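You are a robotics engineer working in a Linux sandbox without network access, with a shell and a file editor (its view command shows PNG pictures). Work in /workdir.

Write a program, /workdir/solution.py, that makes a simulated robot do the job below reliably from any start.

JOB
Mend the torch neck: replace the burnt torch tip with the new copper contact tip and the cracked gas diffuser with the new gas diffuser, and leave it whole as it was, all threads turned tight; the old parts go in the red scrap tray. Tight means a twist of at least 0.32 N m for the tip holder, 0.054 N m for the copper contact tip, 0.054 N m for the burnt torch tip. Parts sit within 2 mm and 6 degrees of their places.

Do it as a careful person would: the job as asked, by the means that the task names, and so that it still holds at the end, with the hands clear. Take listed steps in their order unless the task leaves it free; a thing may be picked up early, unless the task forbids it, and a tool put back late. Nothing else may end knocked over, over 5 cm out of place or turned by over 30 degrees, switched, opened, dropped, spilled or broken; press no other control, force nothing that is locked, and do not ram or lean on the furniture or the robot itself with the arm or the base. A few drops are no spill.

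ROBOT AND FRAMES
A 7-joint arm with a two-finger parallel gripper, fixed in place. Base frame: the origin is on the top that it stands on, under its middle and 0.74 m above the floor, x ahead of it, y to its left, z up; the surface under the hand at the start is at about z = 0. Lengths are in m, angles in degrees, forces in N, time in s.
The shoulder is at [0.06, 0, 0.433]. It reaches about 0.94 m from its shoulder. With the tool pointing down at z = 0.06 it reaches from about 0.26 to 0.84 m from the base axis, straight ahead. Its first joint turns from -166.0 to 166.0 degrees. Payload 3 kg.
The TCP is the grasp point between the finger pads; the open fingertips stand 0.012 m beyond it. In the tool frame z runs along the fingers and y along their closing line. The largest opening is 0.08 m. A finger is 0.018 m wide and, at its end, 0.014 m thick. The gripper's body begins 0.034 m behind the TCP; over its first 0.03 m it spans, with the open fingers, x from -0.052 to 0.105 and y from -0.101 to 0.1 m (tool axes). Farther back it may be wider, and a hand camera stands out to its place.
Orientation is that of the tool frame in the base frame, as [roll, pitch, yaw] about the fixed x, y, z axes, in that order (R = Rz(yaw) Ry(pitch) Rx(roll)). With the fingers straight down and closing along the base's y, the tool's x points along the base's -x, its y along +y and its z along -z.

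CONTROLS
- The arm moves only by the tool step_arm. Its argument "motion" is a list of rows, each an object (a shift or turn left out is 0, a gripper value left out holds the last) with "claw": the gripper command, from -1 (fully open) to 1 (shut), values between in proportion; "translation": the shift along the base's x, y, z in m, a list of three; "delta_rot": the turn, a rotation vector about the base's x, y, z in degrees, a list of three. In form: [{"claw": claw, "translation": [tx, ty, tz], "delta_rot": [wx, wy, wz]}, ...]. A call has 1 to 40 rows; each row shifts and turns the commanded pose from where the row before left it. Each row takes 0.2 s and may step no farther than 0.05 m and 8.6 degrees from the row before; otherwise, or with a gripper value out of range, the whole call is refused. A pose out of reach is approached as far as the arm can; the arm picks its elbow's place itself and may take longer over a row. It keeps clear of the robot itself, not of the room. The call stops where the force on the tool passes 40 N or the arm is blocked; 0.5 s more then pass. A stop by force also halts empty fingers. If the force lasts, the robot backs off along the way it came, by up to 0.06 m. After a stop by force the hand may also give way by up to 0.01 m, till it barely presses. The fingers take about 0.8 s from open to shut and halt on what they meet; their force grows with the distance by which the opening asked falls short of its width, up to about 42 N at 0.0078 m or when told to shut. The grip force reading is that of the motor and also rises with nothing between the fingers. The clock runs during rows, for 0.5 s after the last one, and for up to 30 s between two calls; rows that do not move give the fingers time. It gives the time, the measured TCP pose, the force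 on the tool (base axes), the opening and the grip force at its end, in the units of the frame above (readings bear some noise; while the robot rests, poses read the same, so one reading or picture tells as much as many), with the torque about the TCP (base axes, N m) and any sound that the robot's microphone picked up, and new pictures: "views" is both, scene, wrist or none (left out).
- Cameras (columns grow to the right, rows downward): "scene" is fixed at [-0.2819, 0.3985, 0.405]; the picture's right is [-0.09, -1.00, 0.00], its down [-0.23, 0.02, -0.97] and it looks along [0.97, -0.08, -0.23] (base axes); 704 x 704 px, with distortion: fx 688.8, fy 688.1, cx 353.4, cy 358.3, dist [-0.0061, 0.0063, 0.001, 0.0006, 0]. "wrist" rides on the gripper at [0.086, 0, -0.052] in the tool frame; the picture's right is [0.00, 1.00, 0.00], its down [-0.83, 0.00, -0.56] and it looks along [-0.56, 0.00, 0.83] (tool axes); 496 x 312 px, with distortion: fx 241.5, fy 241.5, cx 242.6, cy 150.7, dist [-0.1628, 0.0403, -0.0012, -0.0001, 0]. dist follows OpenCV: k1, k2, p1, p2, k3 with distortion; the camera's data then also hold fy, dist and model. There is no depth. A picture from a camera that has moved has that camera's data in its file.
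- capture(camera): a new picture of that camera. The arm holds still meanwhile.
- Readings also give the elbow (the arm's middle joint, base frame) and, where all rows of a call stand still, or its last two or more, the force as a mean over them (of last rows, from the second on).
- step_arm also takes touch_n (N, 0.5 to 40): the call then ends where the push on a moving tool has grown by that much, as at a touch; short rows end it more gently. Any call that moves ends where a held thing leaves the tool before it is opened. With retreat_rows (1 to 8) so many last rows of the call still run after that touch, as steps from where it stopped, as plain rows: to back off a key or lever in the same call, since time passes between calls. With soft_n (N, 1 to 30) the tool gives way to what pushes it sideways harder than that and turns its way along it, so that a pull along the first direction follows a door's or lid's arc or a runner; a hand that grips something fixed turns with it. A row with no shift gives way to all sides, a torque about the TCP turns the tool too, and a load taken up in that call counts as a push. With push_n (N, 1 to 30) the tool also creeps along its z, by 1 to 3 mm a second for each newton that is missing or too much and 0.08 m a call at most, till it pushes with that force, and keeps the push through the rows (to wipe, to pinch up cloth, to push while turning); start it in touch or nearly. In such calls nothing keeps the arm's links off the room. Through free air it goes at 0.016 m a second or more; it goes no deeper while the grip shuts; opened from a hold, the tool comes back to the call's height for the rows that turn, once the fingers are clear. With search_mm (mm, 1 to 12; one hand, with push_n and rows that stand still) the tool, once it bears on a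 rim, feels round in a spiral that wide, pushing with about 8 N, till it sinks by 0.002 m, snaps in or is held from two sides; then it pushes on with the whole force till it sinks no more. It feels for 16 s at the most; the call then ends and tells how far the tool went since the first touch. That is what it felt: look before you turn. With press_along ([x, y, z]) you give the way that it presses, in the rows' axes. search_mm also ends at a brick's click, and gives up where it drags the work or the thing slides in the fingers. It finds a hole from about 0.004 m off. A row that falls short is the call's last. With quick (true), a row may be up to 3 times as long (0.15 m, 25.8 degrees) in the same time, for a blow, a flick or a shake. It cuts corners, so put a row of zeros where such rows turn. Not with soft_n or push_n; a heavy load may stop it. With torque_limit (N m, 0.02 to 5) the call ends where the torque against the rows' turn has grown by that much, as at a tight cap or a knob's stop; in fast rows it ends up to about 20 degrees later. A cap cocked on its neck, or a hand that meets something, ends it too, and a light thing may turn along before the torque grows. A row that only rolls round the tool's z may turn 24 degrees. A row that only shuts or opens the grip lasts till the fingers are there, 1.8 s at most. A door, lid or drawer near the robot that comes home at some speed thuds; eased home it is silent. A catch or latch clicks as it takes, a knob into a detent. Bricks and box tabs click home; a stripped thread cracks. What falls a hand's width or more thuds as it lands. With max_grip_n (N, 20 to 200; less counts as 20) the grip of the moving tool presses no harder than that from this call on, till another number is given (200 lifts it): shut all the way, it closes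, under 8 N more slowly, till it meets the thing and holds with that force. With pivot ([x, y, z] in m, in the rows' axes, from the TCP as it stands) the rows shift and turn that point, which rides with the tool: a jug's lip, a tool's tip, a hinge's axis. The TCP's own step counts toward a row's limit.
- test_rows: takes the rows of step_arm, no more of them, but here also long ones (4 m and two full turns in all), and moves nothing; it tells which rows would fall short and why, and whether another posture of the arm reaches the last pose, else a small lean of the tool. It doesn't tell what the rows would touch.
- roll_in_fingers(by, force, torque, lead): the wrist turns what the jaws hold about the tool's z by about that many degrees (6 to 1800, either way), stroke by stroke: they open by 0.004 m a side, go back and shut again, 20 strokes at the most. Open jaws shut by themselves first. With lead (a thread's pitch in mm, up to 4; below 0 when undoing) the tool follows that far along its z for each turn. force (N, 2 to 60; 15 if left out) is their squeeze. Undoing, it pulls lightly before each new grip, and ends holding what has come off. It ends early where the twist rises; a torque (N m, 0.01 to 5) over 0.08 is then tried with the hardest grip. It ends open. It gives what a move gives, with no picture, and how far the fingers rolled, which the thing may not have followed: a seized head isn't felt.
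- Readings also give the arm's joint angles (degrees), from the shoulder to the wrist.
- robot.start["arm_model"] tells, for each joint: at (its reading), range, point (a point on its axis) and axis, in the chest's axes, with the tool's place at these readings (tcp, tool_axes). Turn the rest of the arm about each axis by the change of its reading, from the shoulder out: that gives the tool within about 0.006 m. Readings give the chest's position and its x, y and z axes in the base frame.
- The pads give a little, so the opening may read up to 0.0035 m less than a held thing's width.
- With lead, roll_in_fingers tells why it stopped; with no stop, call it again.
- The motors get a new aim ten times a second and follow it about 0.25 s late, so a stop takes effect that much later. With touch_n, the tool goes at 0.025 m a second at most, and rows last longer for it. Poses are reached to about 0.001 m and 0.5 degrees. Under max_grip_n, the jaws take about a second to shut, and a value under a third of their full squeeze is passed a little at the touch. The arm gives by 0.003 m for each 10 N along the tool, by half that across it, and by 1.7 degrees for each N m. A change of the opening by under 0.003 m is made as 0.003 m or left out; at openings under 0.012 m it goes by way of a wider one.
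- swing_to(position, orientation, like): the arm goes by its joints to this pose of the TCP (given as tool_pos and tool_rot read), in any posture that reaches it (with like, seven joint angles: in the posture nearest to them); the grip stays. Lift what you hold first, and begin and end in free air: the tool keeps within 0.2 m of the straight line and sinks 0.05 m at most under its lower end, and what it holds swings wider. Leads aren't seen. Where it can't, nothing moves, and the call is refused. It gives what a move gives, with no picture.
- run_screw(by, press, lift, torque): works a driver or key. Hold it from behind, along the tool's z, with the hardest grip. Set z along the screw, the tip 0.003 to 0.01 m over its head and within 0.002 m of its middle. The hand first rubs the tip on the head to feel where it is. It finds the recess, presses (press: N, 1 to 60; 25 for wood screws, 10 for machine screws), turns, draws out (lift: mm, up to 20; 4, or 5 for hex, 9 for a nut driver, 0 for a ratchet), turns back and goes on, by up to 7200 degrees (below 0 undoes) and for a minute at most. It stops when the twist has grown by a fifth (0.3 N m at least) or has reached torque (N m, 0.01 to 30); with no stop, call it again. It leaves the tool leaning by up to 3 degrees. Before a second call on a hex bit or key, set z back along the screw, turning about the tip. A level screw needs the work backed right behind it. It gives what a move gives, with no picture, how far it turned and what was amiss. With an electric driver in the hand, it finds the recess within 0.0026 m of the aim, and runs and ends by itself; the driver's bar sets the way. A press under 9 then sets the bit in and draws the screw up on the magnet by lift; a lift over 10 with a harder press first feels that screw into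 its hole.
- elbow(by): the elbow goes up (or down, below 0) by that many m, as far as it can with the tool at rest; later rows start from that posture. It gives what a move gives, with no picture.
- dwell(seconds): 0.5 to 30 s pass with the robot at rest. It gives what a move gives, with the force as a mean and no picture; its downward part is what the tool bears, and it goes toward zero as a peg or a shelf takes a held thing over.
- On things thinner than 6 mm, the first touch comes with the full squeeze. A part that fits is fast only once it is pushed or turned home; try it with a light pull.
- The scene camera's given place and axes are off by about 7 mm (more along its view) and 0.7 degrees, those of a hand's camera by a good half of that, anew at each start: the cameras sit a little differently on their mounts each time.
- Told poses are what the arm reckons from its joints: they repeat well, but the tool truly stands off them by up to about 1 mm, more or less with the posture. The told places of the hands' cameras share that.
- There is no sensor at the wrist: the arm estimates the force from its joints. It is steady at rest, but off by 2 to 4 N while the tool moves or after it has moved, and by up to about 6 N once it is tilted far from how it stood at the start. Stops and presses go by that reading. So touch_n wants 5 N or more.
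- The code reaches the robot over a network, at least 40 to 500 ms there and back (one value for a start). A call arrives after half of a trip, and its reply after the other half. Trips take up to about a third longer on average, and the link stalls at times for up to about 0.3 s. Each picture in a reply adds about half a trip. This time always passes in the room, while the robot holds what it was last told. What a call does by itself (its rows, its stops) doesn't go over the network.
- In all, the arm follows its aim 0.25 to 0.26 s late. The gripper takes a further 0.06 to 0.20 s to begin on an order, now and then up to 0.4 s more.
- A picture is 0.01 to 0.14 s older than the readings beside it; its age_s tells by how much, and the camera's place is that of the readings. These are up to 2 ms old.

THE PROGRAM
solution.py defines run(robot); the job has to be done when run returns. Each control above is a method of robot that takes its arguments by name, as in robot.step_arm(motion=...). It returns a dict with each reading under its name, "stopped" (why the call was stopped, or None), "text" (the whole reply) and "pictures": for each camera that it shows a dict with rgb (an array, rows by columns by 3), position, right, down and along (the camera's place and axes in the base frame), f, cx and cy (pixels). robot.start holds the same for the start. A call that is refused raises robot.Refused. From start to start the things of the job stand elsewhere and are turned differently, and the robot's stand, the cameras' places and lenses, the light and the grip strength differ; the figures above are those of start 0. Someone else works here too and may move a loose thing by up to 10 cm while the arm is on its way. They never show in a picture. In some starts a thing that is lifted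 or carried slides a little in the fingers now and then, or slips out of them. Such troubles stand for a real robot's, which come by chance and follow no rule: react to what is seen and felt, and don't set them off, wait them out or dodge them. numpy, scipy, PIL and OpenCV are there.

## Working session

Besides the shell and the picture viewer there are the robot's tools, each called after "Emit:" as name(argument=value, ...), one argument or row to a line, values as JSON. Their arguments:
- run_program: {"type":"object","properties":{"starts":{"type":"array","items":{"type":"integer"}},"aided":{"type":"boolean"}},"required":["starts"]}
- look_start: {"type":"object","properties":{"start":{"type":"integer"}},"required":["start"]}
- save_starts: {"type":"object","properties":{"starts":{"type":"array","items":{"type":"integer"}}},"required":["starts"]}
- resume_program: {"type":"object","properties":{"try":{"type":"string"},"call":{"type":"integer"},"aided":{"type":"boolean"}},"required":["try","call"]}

Start 0 reads:
t: 0.0
tool_pos: [0.5304, 0.174, 0.3948]
tool_rot: [180.0, 0.0, -180.0]
wrist_force: [0.0, 0.0, 0.0]
torque: [0.0, 0.0, 0.0]
width: 0.0801
grip_force: 0.2
joint angles: [16.4, -5.5, 3.8, 130.6, 0.4, 54.8, 20.0]
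elbow: [0.1079, 0.0202, 0.7551]
chest position: [0.0001, 0.0, 0.4332]
chest axes: [[1.0, -0.0002, 0.0], [0.0002, 1.0, 0.0], [0.0, 0.0, 1.0]]
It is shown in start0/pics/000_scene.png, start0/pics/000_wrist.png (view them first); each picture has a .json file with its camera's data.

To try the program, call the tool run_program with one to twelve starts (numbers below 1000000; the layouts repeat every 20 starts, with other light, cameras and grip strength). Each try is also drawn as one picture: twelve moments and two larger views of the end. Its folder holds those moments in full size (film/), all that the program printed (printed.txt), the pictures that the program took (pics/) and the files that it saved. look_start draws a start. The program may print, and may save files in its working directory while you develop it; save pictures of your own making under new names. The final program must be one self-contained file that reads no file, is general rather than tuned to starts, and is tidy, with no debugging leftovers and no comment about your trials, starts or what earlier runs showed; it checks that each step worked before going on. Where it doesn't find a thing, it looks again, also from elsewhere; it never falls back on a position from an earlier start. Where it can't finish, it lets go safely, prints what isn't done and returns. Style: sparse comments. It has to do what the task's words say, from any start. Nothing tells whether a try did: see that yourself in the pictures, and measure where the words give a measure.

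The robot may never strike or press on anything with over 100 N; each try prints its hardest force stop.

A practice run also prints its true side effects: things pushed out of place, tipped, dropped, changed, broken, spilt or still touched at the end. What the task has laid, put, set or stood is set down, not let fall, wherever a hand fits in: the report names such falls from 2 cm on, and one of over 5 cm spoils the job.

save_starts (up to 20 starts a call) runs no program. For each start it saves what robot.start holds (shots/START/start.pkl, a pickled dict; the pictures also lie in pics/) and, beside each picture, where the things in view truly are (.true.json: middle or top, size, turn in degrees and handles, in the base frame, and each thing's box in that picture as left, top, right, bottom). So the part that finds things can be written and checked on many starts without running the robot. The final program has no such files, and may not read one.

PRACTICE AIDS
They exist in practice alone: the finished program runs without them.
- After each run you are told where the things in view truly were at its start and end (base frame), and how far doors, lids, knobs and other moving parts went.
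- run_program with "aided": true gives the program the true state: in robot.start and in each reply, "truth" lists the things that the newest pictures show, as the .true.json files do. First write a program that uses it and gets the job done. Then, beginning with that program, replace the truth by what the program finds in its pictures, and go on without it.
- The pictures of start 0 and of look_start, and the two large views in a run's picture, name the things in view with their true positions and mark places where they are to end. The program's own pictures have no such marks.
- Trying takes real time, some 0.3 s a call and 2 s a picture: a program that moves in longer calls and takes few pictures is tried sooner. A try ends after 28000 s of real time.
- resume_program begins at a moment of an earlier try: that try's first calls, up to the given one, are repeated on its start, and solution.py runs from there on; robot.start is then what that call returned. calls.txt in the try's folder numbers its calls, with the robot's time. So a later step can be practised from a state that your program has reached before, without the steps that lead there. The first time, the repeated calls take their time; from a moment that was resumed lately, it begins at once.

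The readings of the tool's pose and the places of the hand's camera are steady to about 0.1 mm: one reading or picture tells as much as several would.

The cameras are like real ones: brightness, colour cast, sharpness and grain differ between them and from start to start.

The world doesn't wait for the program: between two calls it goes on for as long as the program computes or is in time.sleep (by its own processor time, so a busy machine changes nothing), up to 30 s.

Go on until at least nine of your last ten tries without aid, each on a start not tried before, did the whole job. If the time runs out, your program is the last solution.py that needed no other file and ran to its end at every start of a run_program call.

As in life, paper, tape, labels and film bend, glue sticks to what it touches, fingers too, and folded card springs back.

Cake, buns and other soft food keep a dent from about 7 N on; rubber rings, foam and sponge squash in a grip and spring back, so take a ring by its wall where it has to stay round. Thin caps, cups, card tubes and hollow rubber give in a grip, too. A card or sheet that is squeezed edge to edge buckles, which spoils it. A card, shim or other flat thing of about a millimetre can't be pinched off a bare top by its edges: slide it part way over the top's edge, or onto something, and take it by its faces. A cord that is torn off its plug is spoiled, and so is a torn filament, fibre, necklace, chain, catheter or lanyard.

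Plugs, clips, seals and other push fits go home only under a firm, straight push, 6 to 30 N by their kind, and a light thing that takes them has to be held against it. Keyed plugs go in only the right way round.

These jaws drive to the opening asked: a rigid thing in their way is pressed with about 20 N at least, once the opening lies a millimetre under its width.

```bash
cd /workdir; ls -laR . | head -50; cat start0/pics/*.json; nproc; free -g; python3 -V; python3 -c "import cv2, scipy, numpy; print(cv2.__version__, scipy.__version__, numpy.__version__)"
```

```text
.:
total 16
drwxr-xr-x  4 agent agent 4096 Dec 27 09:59 .
drwxr-xr-x 22 root  root  4096 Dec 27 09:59 ..
drwxr-xr-x  2 agent agent 4096 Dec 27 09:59 pics
drwxr-xr-x  3 agent agent 4096 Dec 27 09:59 start0

./pics:
total 8
drwxr-xr-x 2 agent agent 4096 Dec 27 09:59 .
drwxr-xr-x 4 agent agent 4096 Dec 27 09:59 ..

./start0:
total 12
drwxr-xr-x 3 agent agent 4096 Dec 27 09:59 .
drwxr-xr-x 4 agent agent 4096 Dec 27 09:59 ..
drwxr-xr-x 2 agent agent 4096 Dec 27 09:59 pics

./start0/pics:
total 764
drwxr-xr-x 2 agent agent   4096 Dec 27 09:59 .
drwxr-xr-x 3 agent agent   4096 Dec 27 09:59 ..
-rw-r--r-- 1 agent agent    276 Jan  1  1970 000_scene.json
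-rw-r--r-- 1 agent agent 552714 Jan  1  1970 000_scene.png
-rw-r--r-- 1 agent agent    275 Jan  1  1970 000_wrist.json
-rw-r--r-- 1 agent agent 209233 Jan  1  1970 000_wrist.png
{"position": [-0.2819, 0.3985, 0.405], "right": [-0.0861, -0.9963, 0.0], "down": [-0.2285, 0.0197, -0.9733], "along": [0.9697, -0.0838, -0.2294], "f": 688.8, "cx": 353.4, "cy": 358.3, "fy": 688.1, "dist": [-0.0061, 0.0063, 0.001, 0.0006, 0], "model": "radial", "age_s": 0.053}{"position": [0.4437, 0.1744, 0.4462], "right": [-0.0002, 1.0, 0.0002], "down": [0.8272, 0.0002, 0.5618], "along": [0.5618, 0.0002, -0.8272], "f": 241.5, "cx": 242.6, "cy": 150.7, "fy": 241.5, "dist": [-0.1628, 0.0403, -0.0012, -0.0001, 0], "model": "radial", "age_s": 0.023}2
               total        used        free      shared  buff/cache   available
Mem:               3           0           3           0           0           3
Swap:              0           0           0
Python 3.13.15
4.12.0 1.16.1 2.3.5
```

View /workdir/start0/pics/000_scene.png

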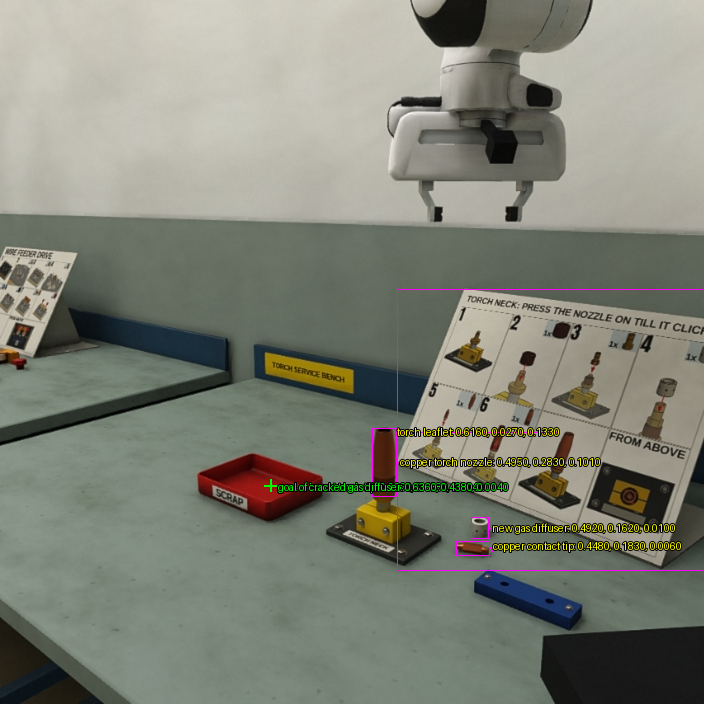

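View /workdir/start0/pics/000_wrist.png

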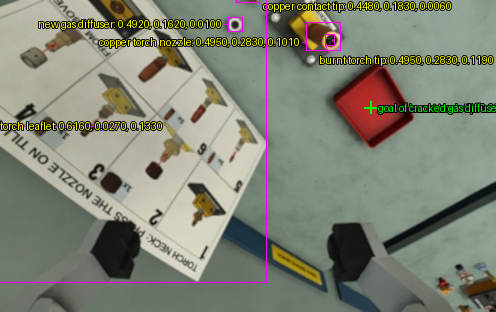

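Emit:
save_starts(
  starts=[0,1,2,3,4,5,6,7,8,9,10,11,12,13,14,15,16,17,18,19],
)

```text
shots/0: start.pkl, pics/000_scene.true.json, pics/000_wrist.true.json
shots/1: start.pkl, pics/000_scene.true.json, pics/000_wrist.true.json
shots/2: start.pkl, pics/000_scene.true.json, pics/000_wrist.true.json
shots/3: start.pkl, pics/000_scene.true.json, pics/000_wrist.true.json
shots/4: start.pkl, pics/000_scene.true.json, pics/000_wrist.true.json
shots/5: start.pkl, pics/000_scene.true.json, pics/000_wrist.true.json
shots/6: start.pkl, pics/000_scene.true.json, pics/000_wrist.true.json
shots/7: start.pkl, pics/000_scene.true.json, pics/000_wrist.true.json
shots/8: start.pkl, pics/000_scene.true.json, pics/000_wrist.true.json
shots/9: start.pkl, pics/000_scene.true.json, pics/000_wrist.true.json
shots/10: start.pkl, pics/000_scene.true.json, pics/000_wrist.true.json
shots/11: start.pkl, pics/000_scene.true.json, pics/000_wrist.true.json
shots/12: start.pkl, pics/000_scene.true.json, pics/000_wrist.true.json
shots/13: start.pkl, pics/000_scene.true.json, pics/000_wrist.true.json
shots/14: start.pkl, pics/000_scene.true.json, pics/000_wrist.true.json
shots/15: start.pkl, pics/000_scene.true.json, pics/000_wrist.true.json
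shots/16: start.pkl, pics/000_scene.true.json, pics/000_wrist.true.json
shots/17: start.pkl, pics/000_scene.true.json, pics/000_wrist.true.json
shots/18: start.pkl, pics/000_scene.true.json, pics/000_wrist.true.json
shots/19: start.pkl, pics/000_scene.true.json, pics/000_wrist.true.json
```

```bash
cd /workdir; ls shots/0 shots/0/pics; cat shots/0/pics/*.true.json; python3 -c "
import pickle
s=pickle.load(open('shots/0/start.pkl','rb'))
for k,v in s.items():
    if k=='pictures':
        for c,p in v.items(): print(c,{a:(b if a!='rgb' else b.shape) for a,b in p.items()})
    else: print(k,repr(v))
"
```

```text
shots/0:
pics
start.pkl

shots/0/pics:
000_scene.json
000_scene.png
000_scene.true.json
000_wrist.json
000_wrist.png
000_wrist.true.json
{"time_s": 0.0, "things": [{"name": "new gas diffuser", "centre": [0.492, 0.162, 0.01], "size": [0.021, 0.021, 0.019], "yaw": -93.0, "tilt": 0, "foot_top_z": [0.0, 0.019], "box": [471, 517, 488, 538]}, {"name": "copper contact tip", "centre": [0.448, 0.183, 0.006], "size": [0.012, 0.012, 0.038], "yaw": -113.0, "tilt": 90, "foot_top_z": [0.0, 0.012], "box": [456, 541, 489, 555]}, {"name": "copper torch nozzle", "centre": [0.495, 0.283, 0.101], "size": [0.027, 0.027, 0.078], "yaw": -135.0, "tilt": 0, "foot_top_z": [0.062, 0.14], "box": [372, 428, 396, 496]}, {"name": "burnt torch tip", "centre": [0.495, 0.283, 0.119], "size": [0.012, 0.012, 0.038], "yaw": -135.0, "tilt": 0, "foot_top_z": [0.1, 0.138]}, {"name": "scrap", "top": [0.636, 0.438, 0.004], "size": [0.144, 0.104], "yaw": -135.0}, {"name": "torch leaflet", "centre": [0.616, 0.027, 0.133], "size": [0.42, 0.193, 0.265], "yaw": -144.0, "tilt": 0, "foot_top_z": [0.0, 0.265], "box": [397, 289, 717, 570]}]}{"time_s": 0.0, "things": [{"name": "new gas diffuser", "centre": [0.492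, 0.162, 0.01], "size": [0.021, 0.021, 0.019], "yaw": -93.0, "tilt": 0, "foot_top_z": [0.0, 0.019], "box": [228, 17, 242, 31]}, {"name": "copper contact tip", "centre": [0.448, 0.183, 0.006], "size": [0.012, 0.012, 0.038], "yaw": -113.0, "tilt": 90, "foot_top_z": [0.0, 0.012], "box": [236, -11, 259, 2]}, {"name": "copper torch nozzle", "centre": [0.495, 0.283, 0.101], "size": [0.027, 0.027, 0.078], "yaw": -135.0, "tilt": 0, "foot_top_z": [0.062, 0.14], "box": [306, 22, 340, 50]}, {"name": "burnt torch tip", "centre": [0.495, 0.283, 0.119], "size": [0.012, 0.012, 0.038], "yaw": -135.0, "tilt": 0, "foot_top_z": [0.1, 0.138], "box": [325, 34, 334, 45]}, {"name": "scrap", "top": [0.636, 0.438, 0.004], "size": [0.144, 0.104], "yaw": -135.0}, {"name": "torch leaflet", "centre": [0.616, 0.027, 0.133], "size": [0.42, 0.193, 0.265], "yaw": -144.0, "tilt": 0, "foot_top_z": [0.0, 0.265], "box": [-20, -28, 266, 282]}]}stopped None
text 't: 0.0\ntool_pos: [0.5304, 0.174, 0.3948]\ntool_rot: [180.0, 0.0, -180.0]\nwrist_force: [0.0, 0.0, 0.0]\ntorque: [0.0, 0.0, 0.0]\nwidth: 0.0801\ngrip_force: 0.2\njoint angles: [16.4, -5.5, 3.8, 130.6, 0.4, 54.8, 20.0]\nelbow: [0.1079, 0.0202, 0.7551]\nchest position: [0.0001, 0.0, 0.4332]\nchest axes: [[1.0, -0.0002, 0.0], [0.0002, 1.0, 0.0], [0.0, 0.0, 1.0]]'
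t 0.0
tool_pos [0.5304, 0.174, 0.3948]
tool_rot [180.0, 0.0, -180.0]
wrist_force [0.0, 0.0, 0.0]
torque [0.0, 0.0, 0.0]
width 0.0801
grip_force 0.2
joint angles [16.4, -5.5, 3.8, 130.6, 0.4, 54.8, 20.0]
elbow [0.1079, 0.0202, 0.7551]
chest position [0.0001, 0.0, 0.4332]
chest axes [[1.0, -0.0002, 0.0], [0.0002, 1.0, 0.0], [0.0, 0.0, 1.0]]
scene {'position': array([-0.2819,  0.3985,  0.405 ]), 'right': array([-0.0861, -0.9963,  0.    ]), 'down': array([-0.2285,  0.0197, -0.9733]), 'along': array([ 0.9697, -0.0838, -0.2294]), 'f': 688.8, 'cx': 353.4, 'cy': 358.3, 'fy': 688.1, 'dist': array([-0.0061,  0.0063,  0.001 ,  0.0006,  0.    ]), 'model': 'radial', 'age_s': 0.053, 'rgb': (704, 704, 3)}
wrist {'position': array([0.4437, 0.1744, 0.4462]), 'right': array([-2.e-04,  1.e+00,  2.e-04]), 'down': array([8.272e-01, 2.000e-04, 5.618e-01]), 'along': array([ 5.618e-01,  2.000e-04, -8.272e-01]), 'f': 241.5, 'cx': 242.6, 'cy': 150.7, 'fy': 241.5, 'dist': array([-1.628e-01,  4.030e-02, -1.200e-03, -1.000e-04,  0.000e+00]), 'model': 'radial', 'age_s': 0.023, 'rgb': (312, 496, 3)}
arm_model {'at': [16.41, -5.47, 3.85, 130.63, 0.44, 54.84, 19.98], 'range': [[-164.0, 164.0], [-99.0, 99.0], [-164.0, 164.0], [6.0, 174.0], [-164.0, 164.0], [-33.0, 179.0], [-209.0, 119.0]], 'point': [[0.06, 0.0, 0.0], [0.06, 0.0, 0.0], [0.0311, -0.0085, 0.3146], [0.1081, 0.0199, 0.3224], [0.4476, 0.144, 0.1687], [0.4476, 0.144, 0.1687], [0.5303, 0.1741, 0.0616]], 'axis': [[0.0, 0.0, 1.0], [-0.2825, 0.9593, 0.0], [-0.0914, -0.0269, 0.9954], [-0.3459, 0.9383, -0.0064], [0.7682, 0.2793, -0.5761], [-0.3417, 0.9398, -0.0001], [-0.0002, -0.0001, -1.0]], 'slides': [False, False, False, False, False, False, False], 'tcp': [0.5302, 0.1741, -0.0384], 'tool_axes': [[-1.0, 0.0001, 0.0002], [0.0, 1.0, -0.0001], [-0.0002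, -0.0001, -1.0]]}
```

View /workdir/shots/0/pics/000_scene.png

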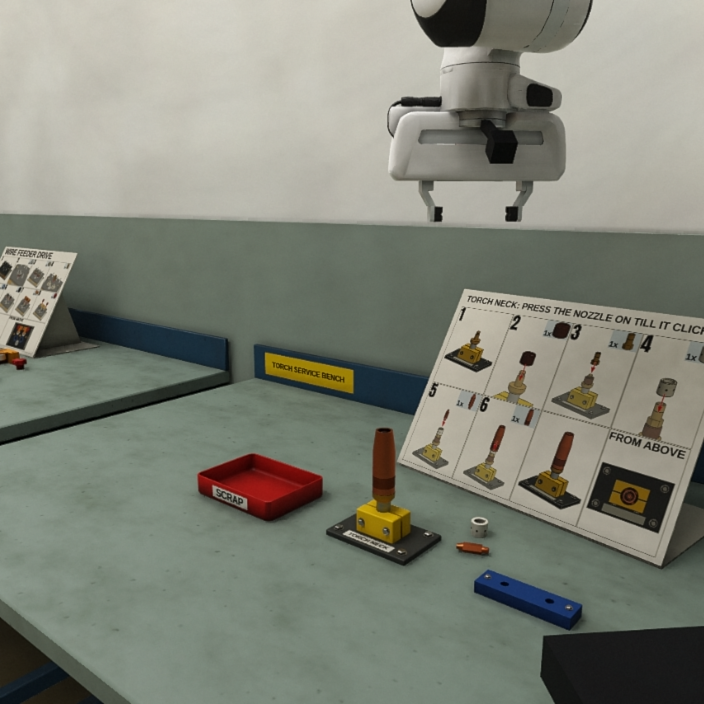

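```bash
cd /workdir; mkdir -p v; cat > mont.py <<'E'
import cv2, numpy as np, sys
def mont(ims, cols, w=None):
    if w: ims=[cv2.resize(i,(w,int(i.shape[0]*w/i.shape[1])),interpolation=cv2.INTER_AREA if w<i.shape[1] else cv2.INTER_CUBIC) for i in ims]
    h=max(i.shape[0] for i in ims); ww=max(i.shape[1] for i in ims)
    rows=(len(ims)+cols-1)//cols
    o=np.zeros((rows*h,cols*ww,3),np.uint8)
    for k,i in enumerate(ims):
        o[k//cols*h:k//cols*h+i.shape[0],k%cols*ww:k%cols*ww+i.shape[1]]=i
    return o
E
python3 -c "
from mont import *
for a in (0,1):
    ims=[]
    for s in range(a*10,a*10+10):
        i=cv2.imread(f'shots/{s}/pics/000_scene.png')[200:]; cv2.putText(i,str(s),(10,40),0,1.2,(0,0,255),2); ims.append(i)
    cv2.imwrite(f'v/sc{a}.png',mont(ims,3,600))
ims=[]
for s in range(20):
    i=cv2.imread(f'shots/{s}/pics/000_wrist.png'); cv2.putText(i,str(s),(10,40),0,1.2,(0,0,255),2); ims.append(i)
cv2.imwrite(f'v/wr.png',mont(ims,4,420))
import json,pickle
for s in range(20):
    d={}
    for c in ('scene','wrist'):
        for t in json.load(open(f'shots/{s}/pics/000_{c}.true.json'))['things']: d[t['name']]=t
    st=pickle.load(open(f'shots/{s}/start.pkl','rb'))
    print(s,st['tool_pos'],st['tool_rot'],st['pictures']['scene']['position'],st['pictures']['scene']['rgb'].shape,st['pictures']['wrist']['rgb'].shape,st['pictures']['wrist']['f'])
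    for n,t in d.items(): print('    ',n,t.get('centre',t.get('top')),t['size'],t['yaw'],t.get('tilt'))
"
```

```text
0 [0.5304, 0.174, 0.3948] [180.0, 0.0, -180.0] [-0.2819  0.3985  0.405 ] (704, 704, 3) (312, 496, 3) 241.5
     new gas diffuser [0.492, 0.162, 0.01] [0.021, 0.021, 0.019] -93.0 0
     copper contact tip [0.448, 0.183, 0.006] [0.012, 0.012, 0.038] -113.0 90
     copper torch nozzle [0.495, 0.283, 0.101] [0.027, 0.027, 0.078] -135.0 0
     burnt torch tip [0.495, 0.283, 0.119] [0.012, 0.012, 0.038] -135.0 0
     scrap [0.636, 0.438, 0.004] [0.144, 0.104] -135.0 None
     torch leaflet [0.616, 0.027, 0.133] [0.42, 0.193, 0.265] -144.0 0
1 [0.5168, 0.1915, 0.4089] [180.0, 0.1, -179.9] [ 1.3712 -0.8195  0.3924] (704, 704, 3) (312, 496, 3) 241.5
     new gas diffuser [0.751, -0.052, 0.01] [0.021, 0.021, 0.019] -90.0 0
     copper contact tip [0.647, 0.083, 0.014] [0.012, 0.012, 0.038] -47.0 90
     copper torch nozzle [0.6, 0.1, 0.101] [0.027, 0.027, 0.078] 0.0 0
     burnt torch tip [0.6, 0.1, 0.119] [0.012, 0.012, 0.038] 0.0 0
     scrap [0.39, 0.09, 0.004] [0.144, 0.104] 0.0 None
     torch leaflet [0.56, 0.388, 0.133] [0.42, 0.193, 0.265] 0.0 0
     red scrap tray [0.39, 0.09, 0.015] [0.15, 0.11, 0.03] 0.0 0
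2 [0.0833, 0.3725, 0.3938] [180.0, 0.0, -180.0] [0.5283 0.3724 1.0435] (704, 704, 3) (312, 496, 3) 241.5
     new gas diffuser [0.43, 0.607, 0.01] [0.021, 0.021, 0.019] -55.0 0
     copper contact tip [0.502, 0.455, 0.006] [0.012, 0.012, 0.038] 14.0 90
     copper torch nozzle [0.353, 0.495, 0.101] [0.027, 0.027, 0.078] 45.0 0
     burnt torch tip [0.353, 0.495, 0.119] [0.012, 0.012, 0.038] 45.0 0
     scrap [0.212, 0.339, 0.004] [0.144, 0.104] 45.0 None
     red scrap tray [0.212, 0.339, 0.015] [0.15, 0.11, 0.03] 45.0 0
     torch leaflet [0.113, 0.694, 0.133] [0.42, 0.193, 0.265] 49.0 0
3 [0.5079, 0.2352, 0.3264] [180.0, 0.0, 179.9] [ 1.3095 -0.1548  0.3822] (704, 704, 3) (312, 496, 3) 241.5
     new gas diffuser [0.66, 0.126, 0.01] [0.021, 0.021, 0.019] -106.0 0
     copper contact tip [0.736, 0.335, 0.006] [0.012, 0.012, 0.038] 48.0 90
     copper torch nozzle [0.55, 0.1, 0.101] [0.027, 0.027, 0.078] 0.0 0
     burnt torch tip [0.55, 0.1, 0.119] [0.012, 0.012, 0.038] 0.0 0
     scrap [0.34, 0.09, 0.004] [0.144, 0.104] 0.0 None
     torch leaflet [0.437, 0.302, 0.133] [0.42, 0.193, 0.265] 9.0 0
     red scrap tray [0.34, 0.09, 0.015] [0.15, 0.11, 0.03] 0.0 0
4 [0.4211, 0.0925, 0.4133] [180.0, 0.0, -180.0] [-0.0832 -0.5373  0.3882] (704, 704, 3) (312, 496, 3) 241.5
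     new gas diffuser [0.746, 0.023, 0.01] [0.021, 0.021, 0.019] -164.0 0
     copper contact tip [0.792, 0.284, 0.006] [0.012, 0.012, 0.038] 98.0 90
     copper torch nozzle [0.55, 0.15, 0.101] [0.027, 0.027, 0.078] 0.0 0
     scrap [0.34, 0.14, 0.004] [0.144, 0.104] 0.0 None
     red scrap tray [0.34, 0.14, 0.015] [0.15, 0.11, 0.03] 0.0 0
     torch leaflet [0.521, 0.352, 0.133] [0.42, 0.193, 0.265] 5.0 0
5 [0.4792, 0.0759, 0.3617] [180.0, 0.0, 179.9] [ 1.1634 -0.3078  0.357 ] (704, 704, 3) (312, 496, 3) 241.5
     new gas diffuser [0.602, 0.168, 0.01] [0.021, 0.021, 0.019] 14.0 0
     copper contact tip [0.723, 0.327, 0.006] [0.012, 0.012, 0.038] -103.0 90
     copper torch nozzle [0.5, 0.2, 0.101] [0.027, 0.027, 0.078] 0.0 0
     burnt torch tip [0.5, 0.2, 0.119] [0.012, 0.012, 0.038] 0.0 0
     scrap [0.29, 0.19, 0.004] [0.144, 0.104] 0.0 None
     red scrap tray [0.29, 0.19, 0.015] [0.15, 0.11, 0.03] 0.0 0
6 [0.2486, 0.4834, 0.4013] [180.0, 0.0, -180.0] [-0.2603  0.3678  0.494 ] (704, 704, 3) (312, 496, 3) 241.5
     new gas diffuser [0.516, 0.095, 0.01] [0.021, 0.021, 0.019] 15.0 0
     copper contact tip [0.651, 0.225, 0.006] [0.012, 0.012, 0.038] -120.0 90
     copper torch nozzle [0.566, 0.283, 0.101] [0.027, 0.027, 0.078] -135.0 0
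     scrap [0.707, 0.438, 0.004] [0.144, 0.104] -135.0 None
7 [0.3968, -0.0577, 0.413] [-179.9, 0.0, -179.9] [ 1.6397 -0.2181  0.661 ] (704, 704, 3) (312, 496, 3) 241.5
     new gas diffuser [0.746, 0.221, 0.01] [0.021, 0.021, 0.019] 9.0 0
     copper contact tip [0.44, 0.229, 0.006] [0.012, 0.012, 0.038] 36.0 90
     copper torch nozzle [0.6, 0.15, 0.101] [0.027, 0.027, 0.078] 0.0 0
     scrap [0.39, 0.14, 0.004] [0.144, 0.104] 0.0 None
8 [0.157, 0.473, 0.4217] [180.0, 0.0, 180.0] [-0.4062  0.4054  0.4194] (704, 704, 3) (312, 496, 3) 241.5
     new gas diffuser [0.366, 0.268, 0.01] [0.021, 0.021, 0.019] 31.0 0
     copper contact tip [0.418, 0.557, 0.006] [0.012, 0.012, 0.038] -20.0 90
     copper torch nozzle [0.424, 0.353, 0.101] [0.027, 0.027, 0.078] -135.0 0
     scrap [0.566, 0.509, 0.004] [0.144, 0.104] -135.0 None
9 [0.0291, 0.5516, 0.3844] [-180.0, 0.0, 180.0] [1.5301 0.6448 0.478 ] (704, 704, 3) (312, 496, 3) 241.5
     new gas diffuser [0.582, 0.573, 0.01] [0.021, 0.021, 0.019] -89.0 0
     copper contact tip [0.27, 0.589, 0.006] [0.012, 0.012, 0.038] 176.0 90
     copper torch nozzle [0.353, 0.495, 0.101] [0.027, 0.027, 0.078] 45.0 0
     scrap [0.212, 0.339, 0.004] [0.144, 0.104] 45.0 None
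     torch leaflet [0.058, 0.601, 0.133] [0.42, 0.193, 0.265] 52.0 0
10 [0.4693, 0.2986, 0.3777] [-180.0, 0.0, 179.9] [ 1.0885 -0.5703  0.4713] (704, 704, 3) (312, 496, 3) 241.5
     new gas diffuser [0.734, 0.131, 0.01] [0.021, 0.021, 0.019] -143.0 0
     copper contact tip [0.593, -0.122, 0.006] [0.012, 0.012, 0.038] 114.0 90
     copper torch nozzle [0.6, 0.05, 0.101] [0.027, 0.027, 0.078] 0.0 0
     scrap [0.39, 0.04, 0.004] [0.144, 0.104] 0.0 None
     torch leaflet [0.605, 0.317, 0.133] [0.42, 0.193, 0.265] -17.0 0
11 [0.447, 0.1398, 0.3206] [180.0, 0.0, 179.9] [ 1.2487 -0.4622  0.4391] (704, 704, 3) (312, 496, 3) 241.5
     new gas diffuser [0.755, 0.092, 0.01] [0.021, 0.021, 0.019] -40.0 0
     copper contact tip [0.487, -0.133, 0.006] [0.012, 0.012, 0.038] 117.0 90
     copper torch nozzle [0.55, 0.05, 0.101] [0.027, 0.027, 0.078] 0.0 0
     burnt torch tip [0.55, 0.05, 0.119] [0.012, 0.012, 0.038] 0.0 0
     scrap [0.34, 0.04, 0.004] [0.144, 0.104] 0.0 None
     torch leaflet [0.577, 0.339, 0.133] [0.42, 0.193, 0.265] 1.0 0
     red scrap tray [0.34, 0.04, 0.015] [0.15, 0.11, 0.03] 0.0 0
12 [0.4824, -0.052, 0.3177] [180.0, 0.0, 180.0] [-0.1225 -0.4379  0.3737] (704, 704, 3) (312, 496, 3) 241.5
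     new gas diffuser [0.656, 0.109, 0.01] [0.021, 0.021, 0.019] -66.0 0
     copper contact tip [0.622, 0.217, 0.006] [0.012, 0.012, 0.038] 43.0 90
     copper torch nozzle [0.55, 0.1, 0.101] [0.027, 0.027, 0.078] 0.0 0
     burnt torch tip [0.55, 0.1, 0.119] [0.012, 0.012, 0.038] 0.0 0
     scrap [0.34, 0.09, 0.004] [0.144, 0.104] 0.0 None
     red scrap tray [0.34, 0.09, 0.015] [0.15, 0.11, 0.03] 0.0 0
13 [0.5316, 0.0613, 0.3963] [179.9, -0.1, 179.9] [0.1822 0.8864 0.5024] (704, 704, 3) (312, 496, 3) 241.5
     new gas diffuser [0.419, 0.299, 0.01] [0.021, 0.021, 0.019] 44.0 0
     copper contact tip [0.694, 0.163, 0.006] [0.012, 0.012, 0.038] -143.0 90
     copper torch nozzle [0.6, 0.1, 0.101] [0.027, 0.027, 0.078] 180.0 0
     burnt torch tip [0.6, 0.1, 0.119] [0.012, 0.012, 0.038] 180.0 0
     scrap [0.81, 0.11, 0.004] [0.144, 0.104] 180.0 None
     torch leaflet [0.514, -0.134, 0.133] [0.42, 0.193, 0.265] 170.0 0
14 [0.427, 0.011, 0.3786] [-180.0, 0.0, 179.9] [ 1.6981 -0.1241  0.4599] (704, 704, 3) (312, 496, 3) 241.5
     new gas diffuser [0.832, 0.058, 0.01] [0.021, 0.021, 0.019] -178.0 0
     copper contact tip [0.624, 0.127, 0.006] [0.012, 0.012, 0.038] -74.0 90
     copper torch nozzle [0.55, 0.05, 0.101] [0.027, 0.027, 0.078] 0.0 0
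     scrap [0.34, 0.04, 0.004] [0.144, 0.104] 0.0 None
     red scrap tray [0.34, 0.04, 0.015] [0.15, 0.11, 0.03] 0.0 0
15 [0.4276, 0.0068, 0.3945] [-180.0, 0.0, -180.0] [1.0636 1.2596 0.4344] (704, 704, 3) (312, 496, 3) 241.5
     new gas diffuser [0.682, 0.202, 0.01] [0.021, 0.021, 0.019] -35.0 0
     copper contact tip [0.496, 0.186, 0.011] [0.012, 0.012, 0.038] -139.0 115
     copper torch nozzle [0.566, 0.212, 0.101] [0.027, 0.027, 0.078] -135.0 0
     scrap [0.707, 0.368, 0.004] [0.144, 0.104] -135.0 None
16 [0.5183, 0.212, 0.3353] [-180.0, 0.0, -180.0] [-0.2702  1.6695  0.4445] (704, 704, 3) (312, 496, 3) 241.5
     copper contact tip [0.249, 0.279, 0.006] [0.012, 0.012, 0.038] -1.0 90
     copper torch nozzle [0.2, 0.6, 0.101] [0.027, 0.027, 0.078] -90.0 0
     scrap [0.19, 0.81, 0.004] [0.144, 0.104] -90.0 None
17 [0.466, 0.0468, 0.4074] [-180.0, 0.0, 179.9] [ 1.3955 -0.1442  0.39  ] (704, 704, 3) (312, 496, 3) 241.5
     new gas diffuser [0.448, 0.029, 0.01] [0.021, 0.021, 0.019] -25.0 0
     copper contact tip [0.704, 0.214, 0.006] [0.012, 0.012, 0.038] -131.0 90
     copper torch nozzle [0.6, 0.2, 0.101] [0.027, 0.027, 0.078] 0.0 0
     scrap [0.39, 0.19, 0.004] [0.144, 0.104] 0.0 None
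     red scrap tray [0.39, 0.19, 0.015] [0.15, 0.11, 0.03] 0.0 0
18 [0.484, 0.0341, 0.3503] [-180.0, 0.0, 179.9] [0.0306 0.7019 0.352 ] (704, 704, 3) (312, 496, 3) 241.5
     new gas diffuser [0.512, 0.219, 0.01] [0.021, 0.021, 0.019] -11.0 0
     copper contact tip [0.606, 0.127, 0.014] [0.012, 0.012, 0.038] 171.0 90
     copper torch nozzle [0.6, 0.1, 0.101] [0.027, 0.027, 0.078] 180.0 0
     scrap [0.81, 0.11, 0.004] [0.144, 0.104] 180.0 None
     torch leaflet [0.619, -0.171, 0.133] [0.42, 0.193, 0.265] -176.0 0
19 [0.4598, -0.1547, 0.3535] [179.9, 0.0, -180.0] [ 1.0581 -0.3662  0.5187] (704, 704, 3) (312, 496, 3) 241.5
     new gas diffuser [0.65, 0.196, 0.01] [0.021, 0.021, 0.019] -126.0 0
     copper contact tip [0.599, 0.12, 0.006] [0.012, 0.012, 0.038] -46.0 90
     copper torch nozzle [0.5, 0.05, 0.101] [0.027, 0.027, 0.078] 0.0 0
     burnt torch tip [0.5, 0.05, 0.119] [0.012, 0.012, 0.038] 0.0 0
     scrap [0.29, 0.04, 0.004] [0.144, 0.104] 0.0 None
     red scrap tray [0.29, 0.04, 0.015] [0.15, 0.11, 0.03] 0.0 0
```

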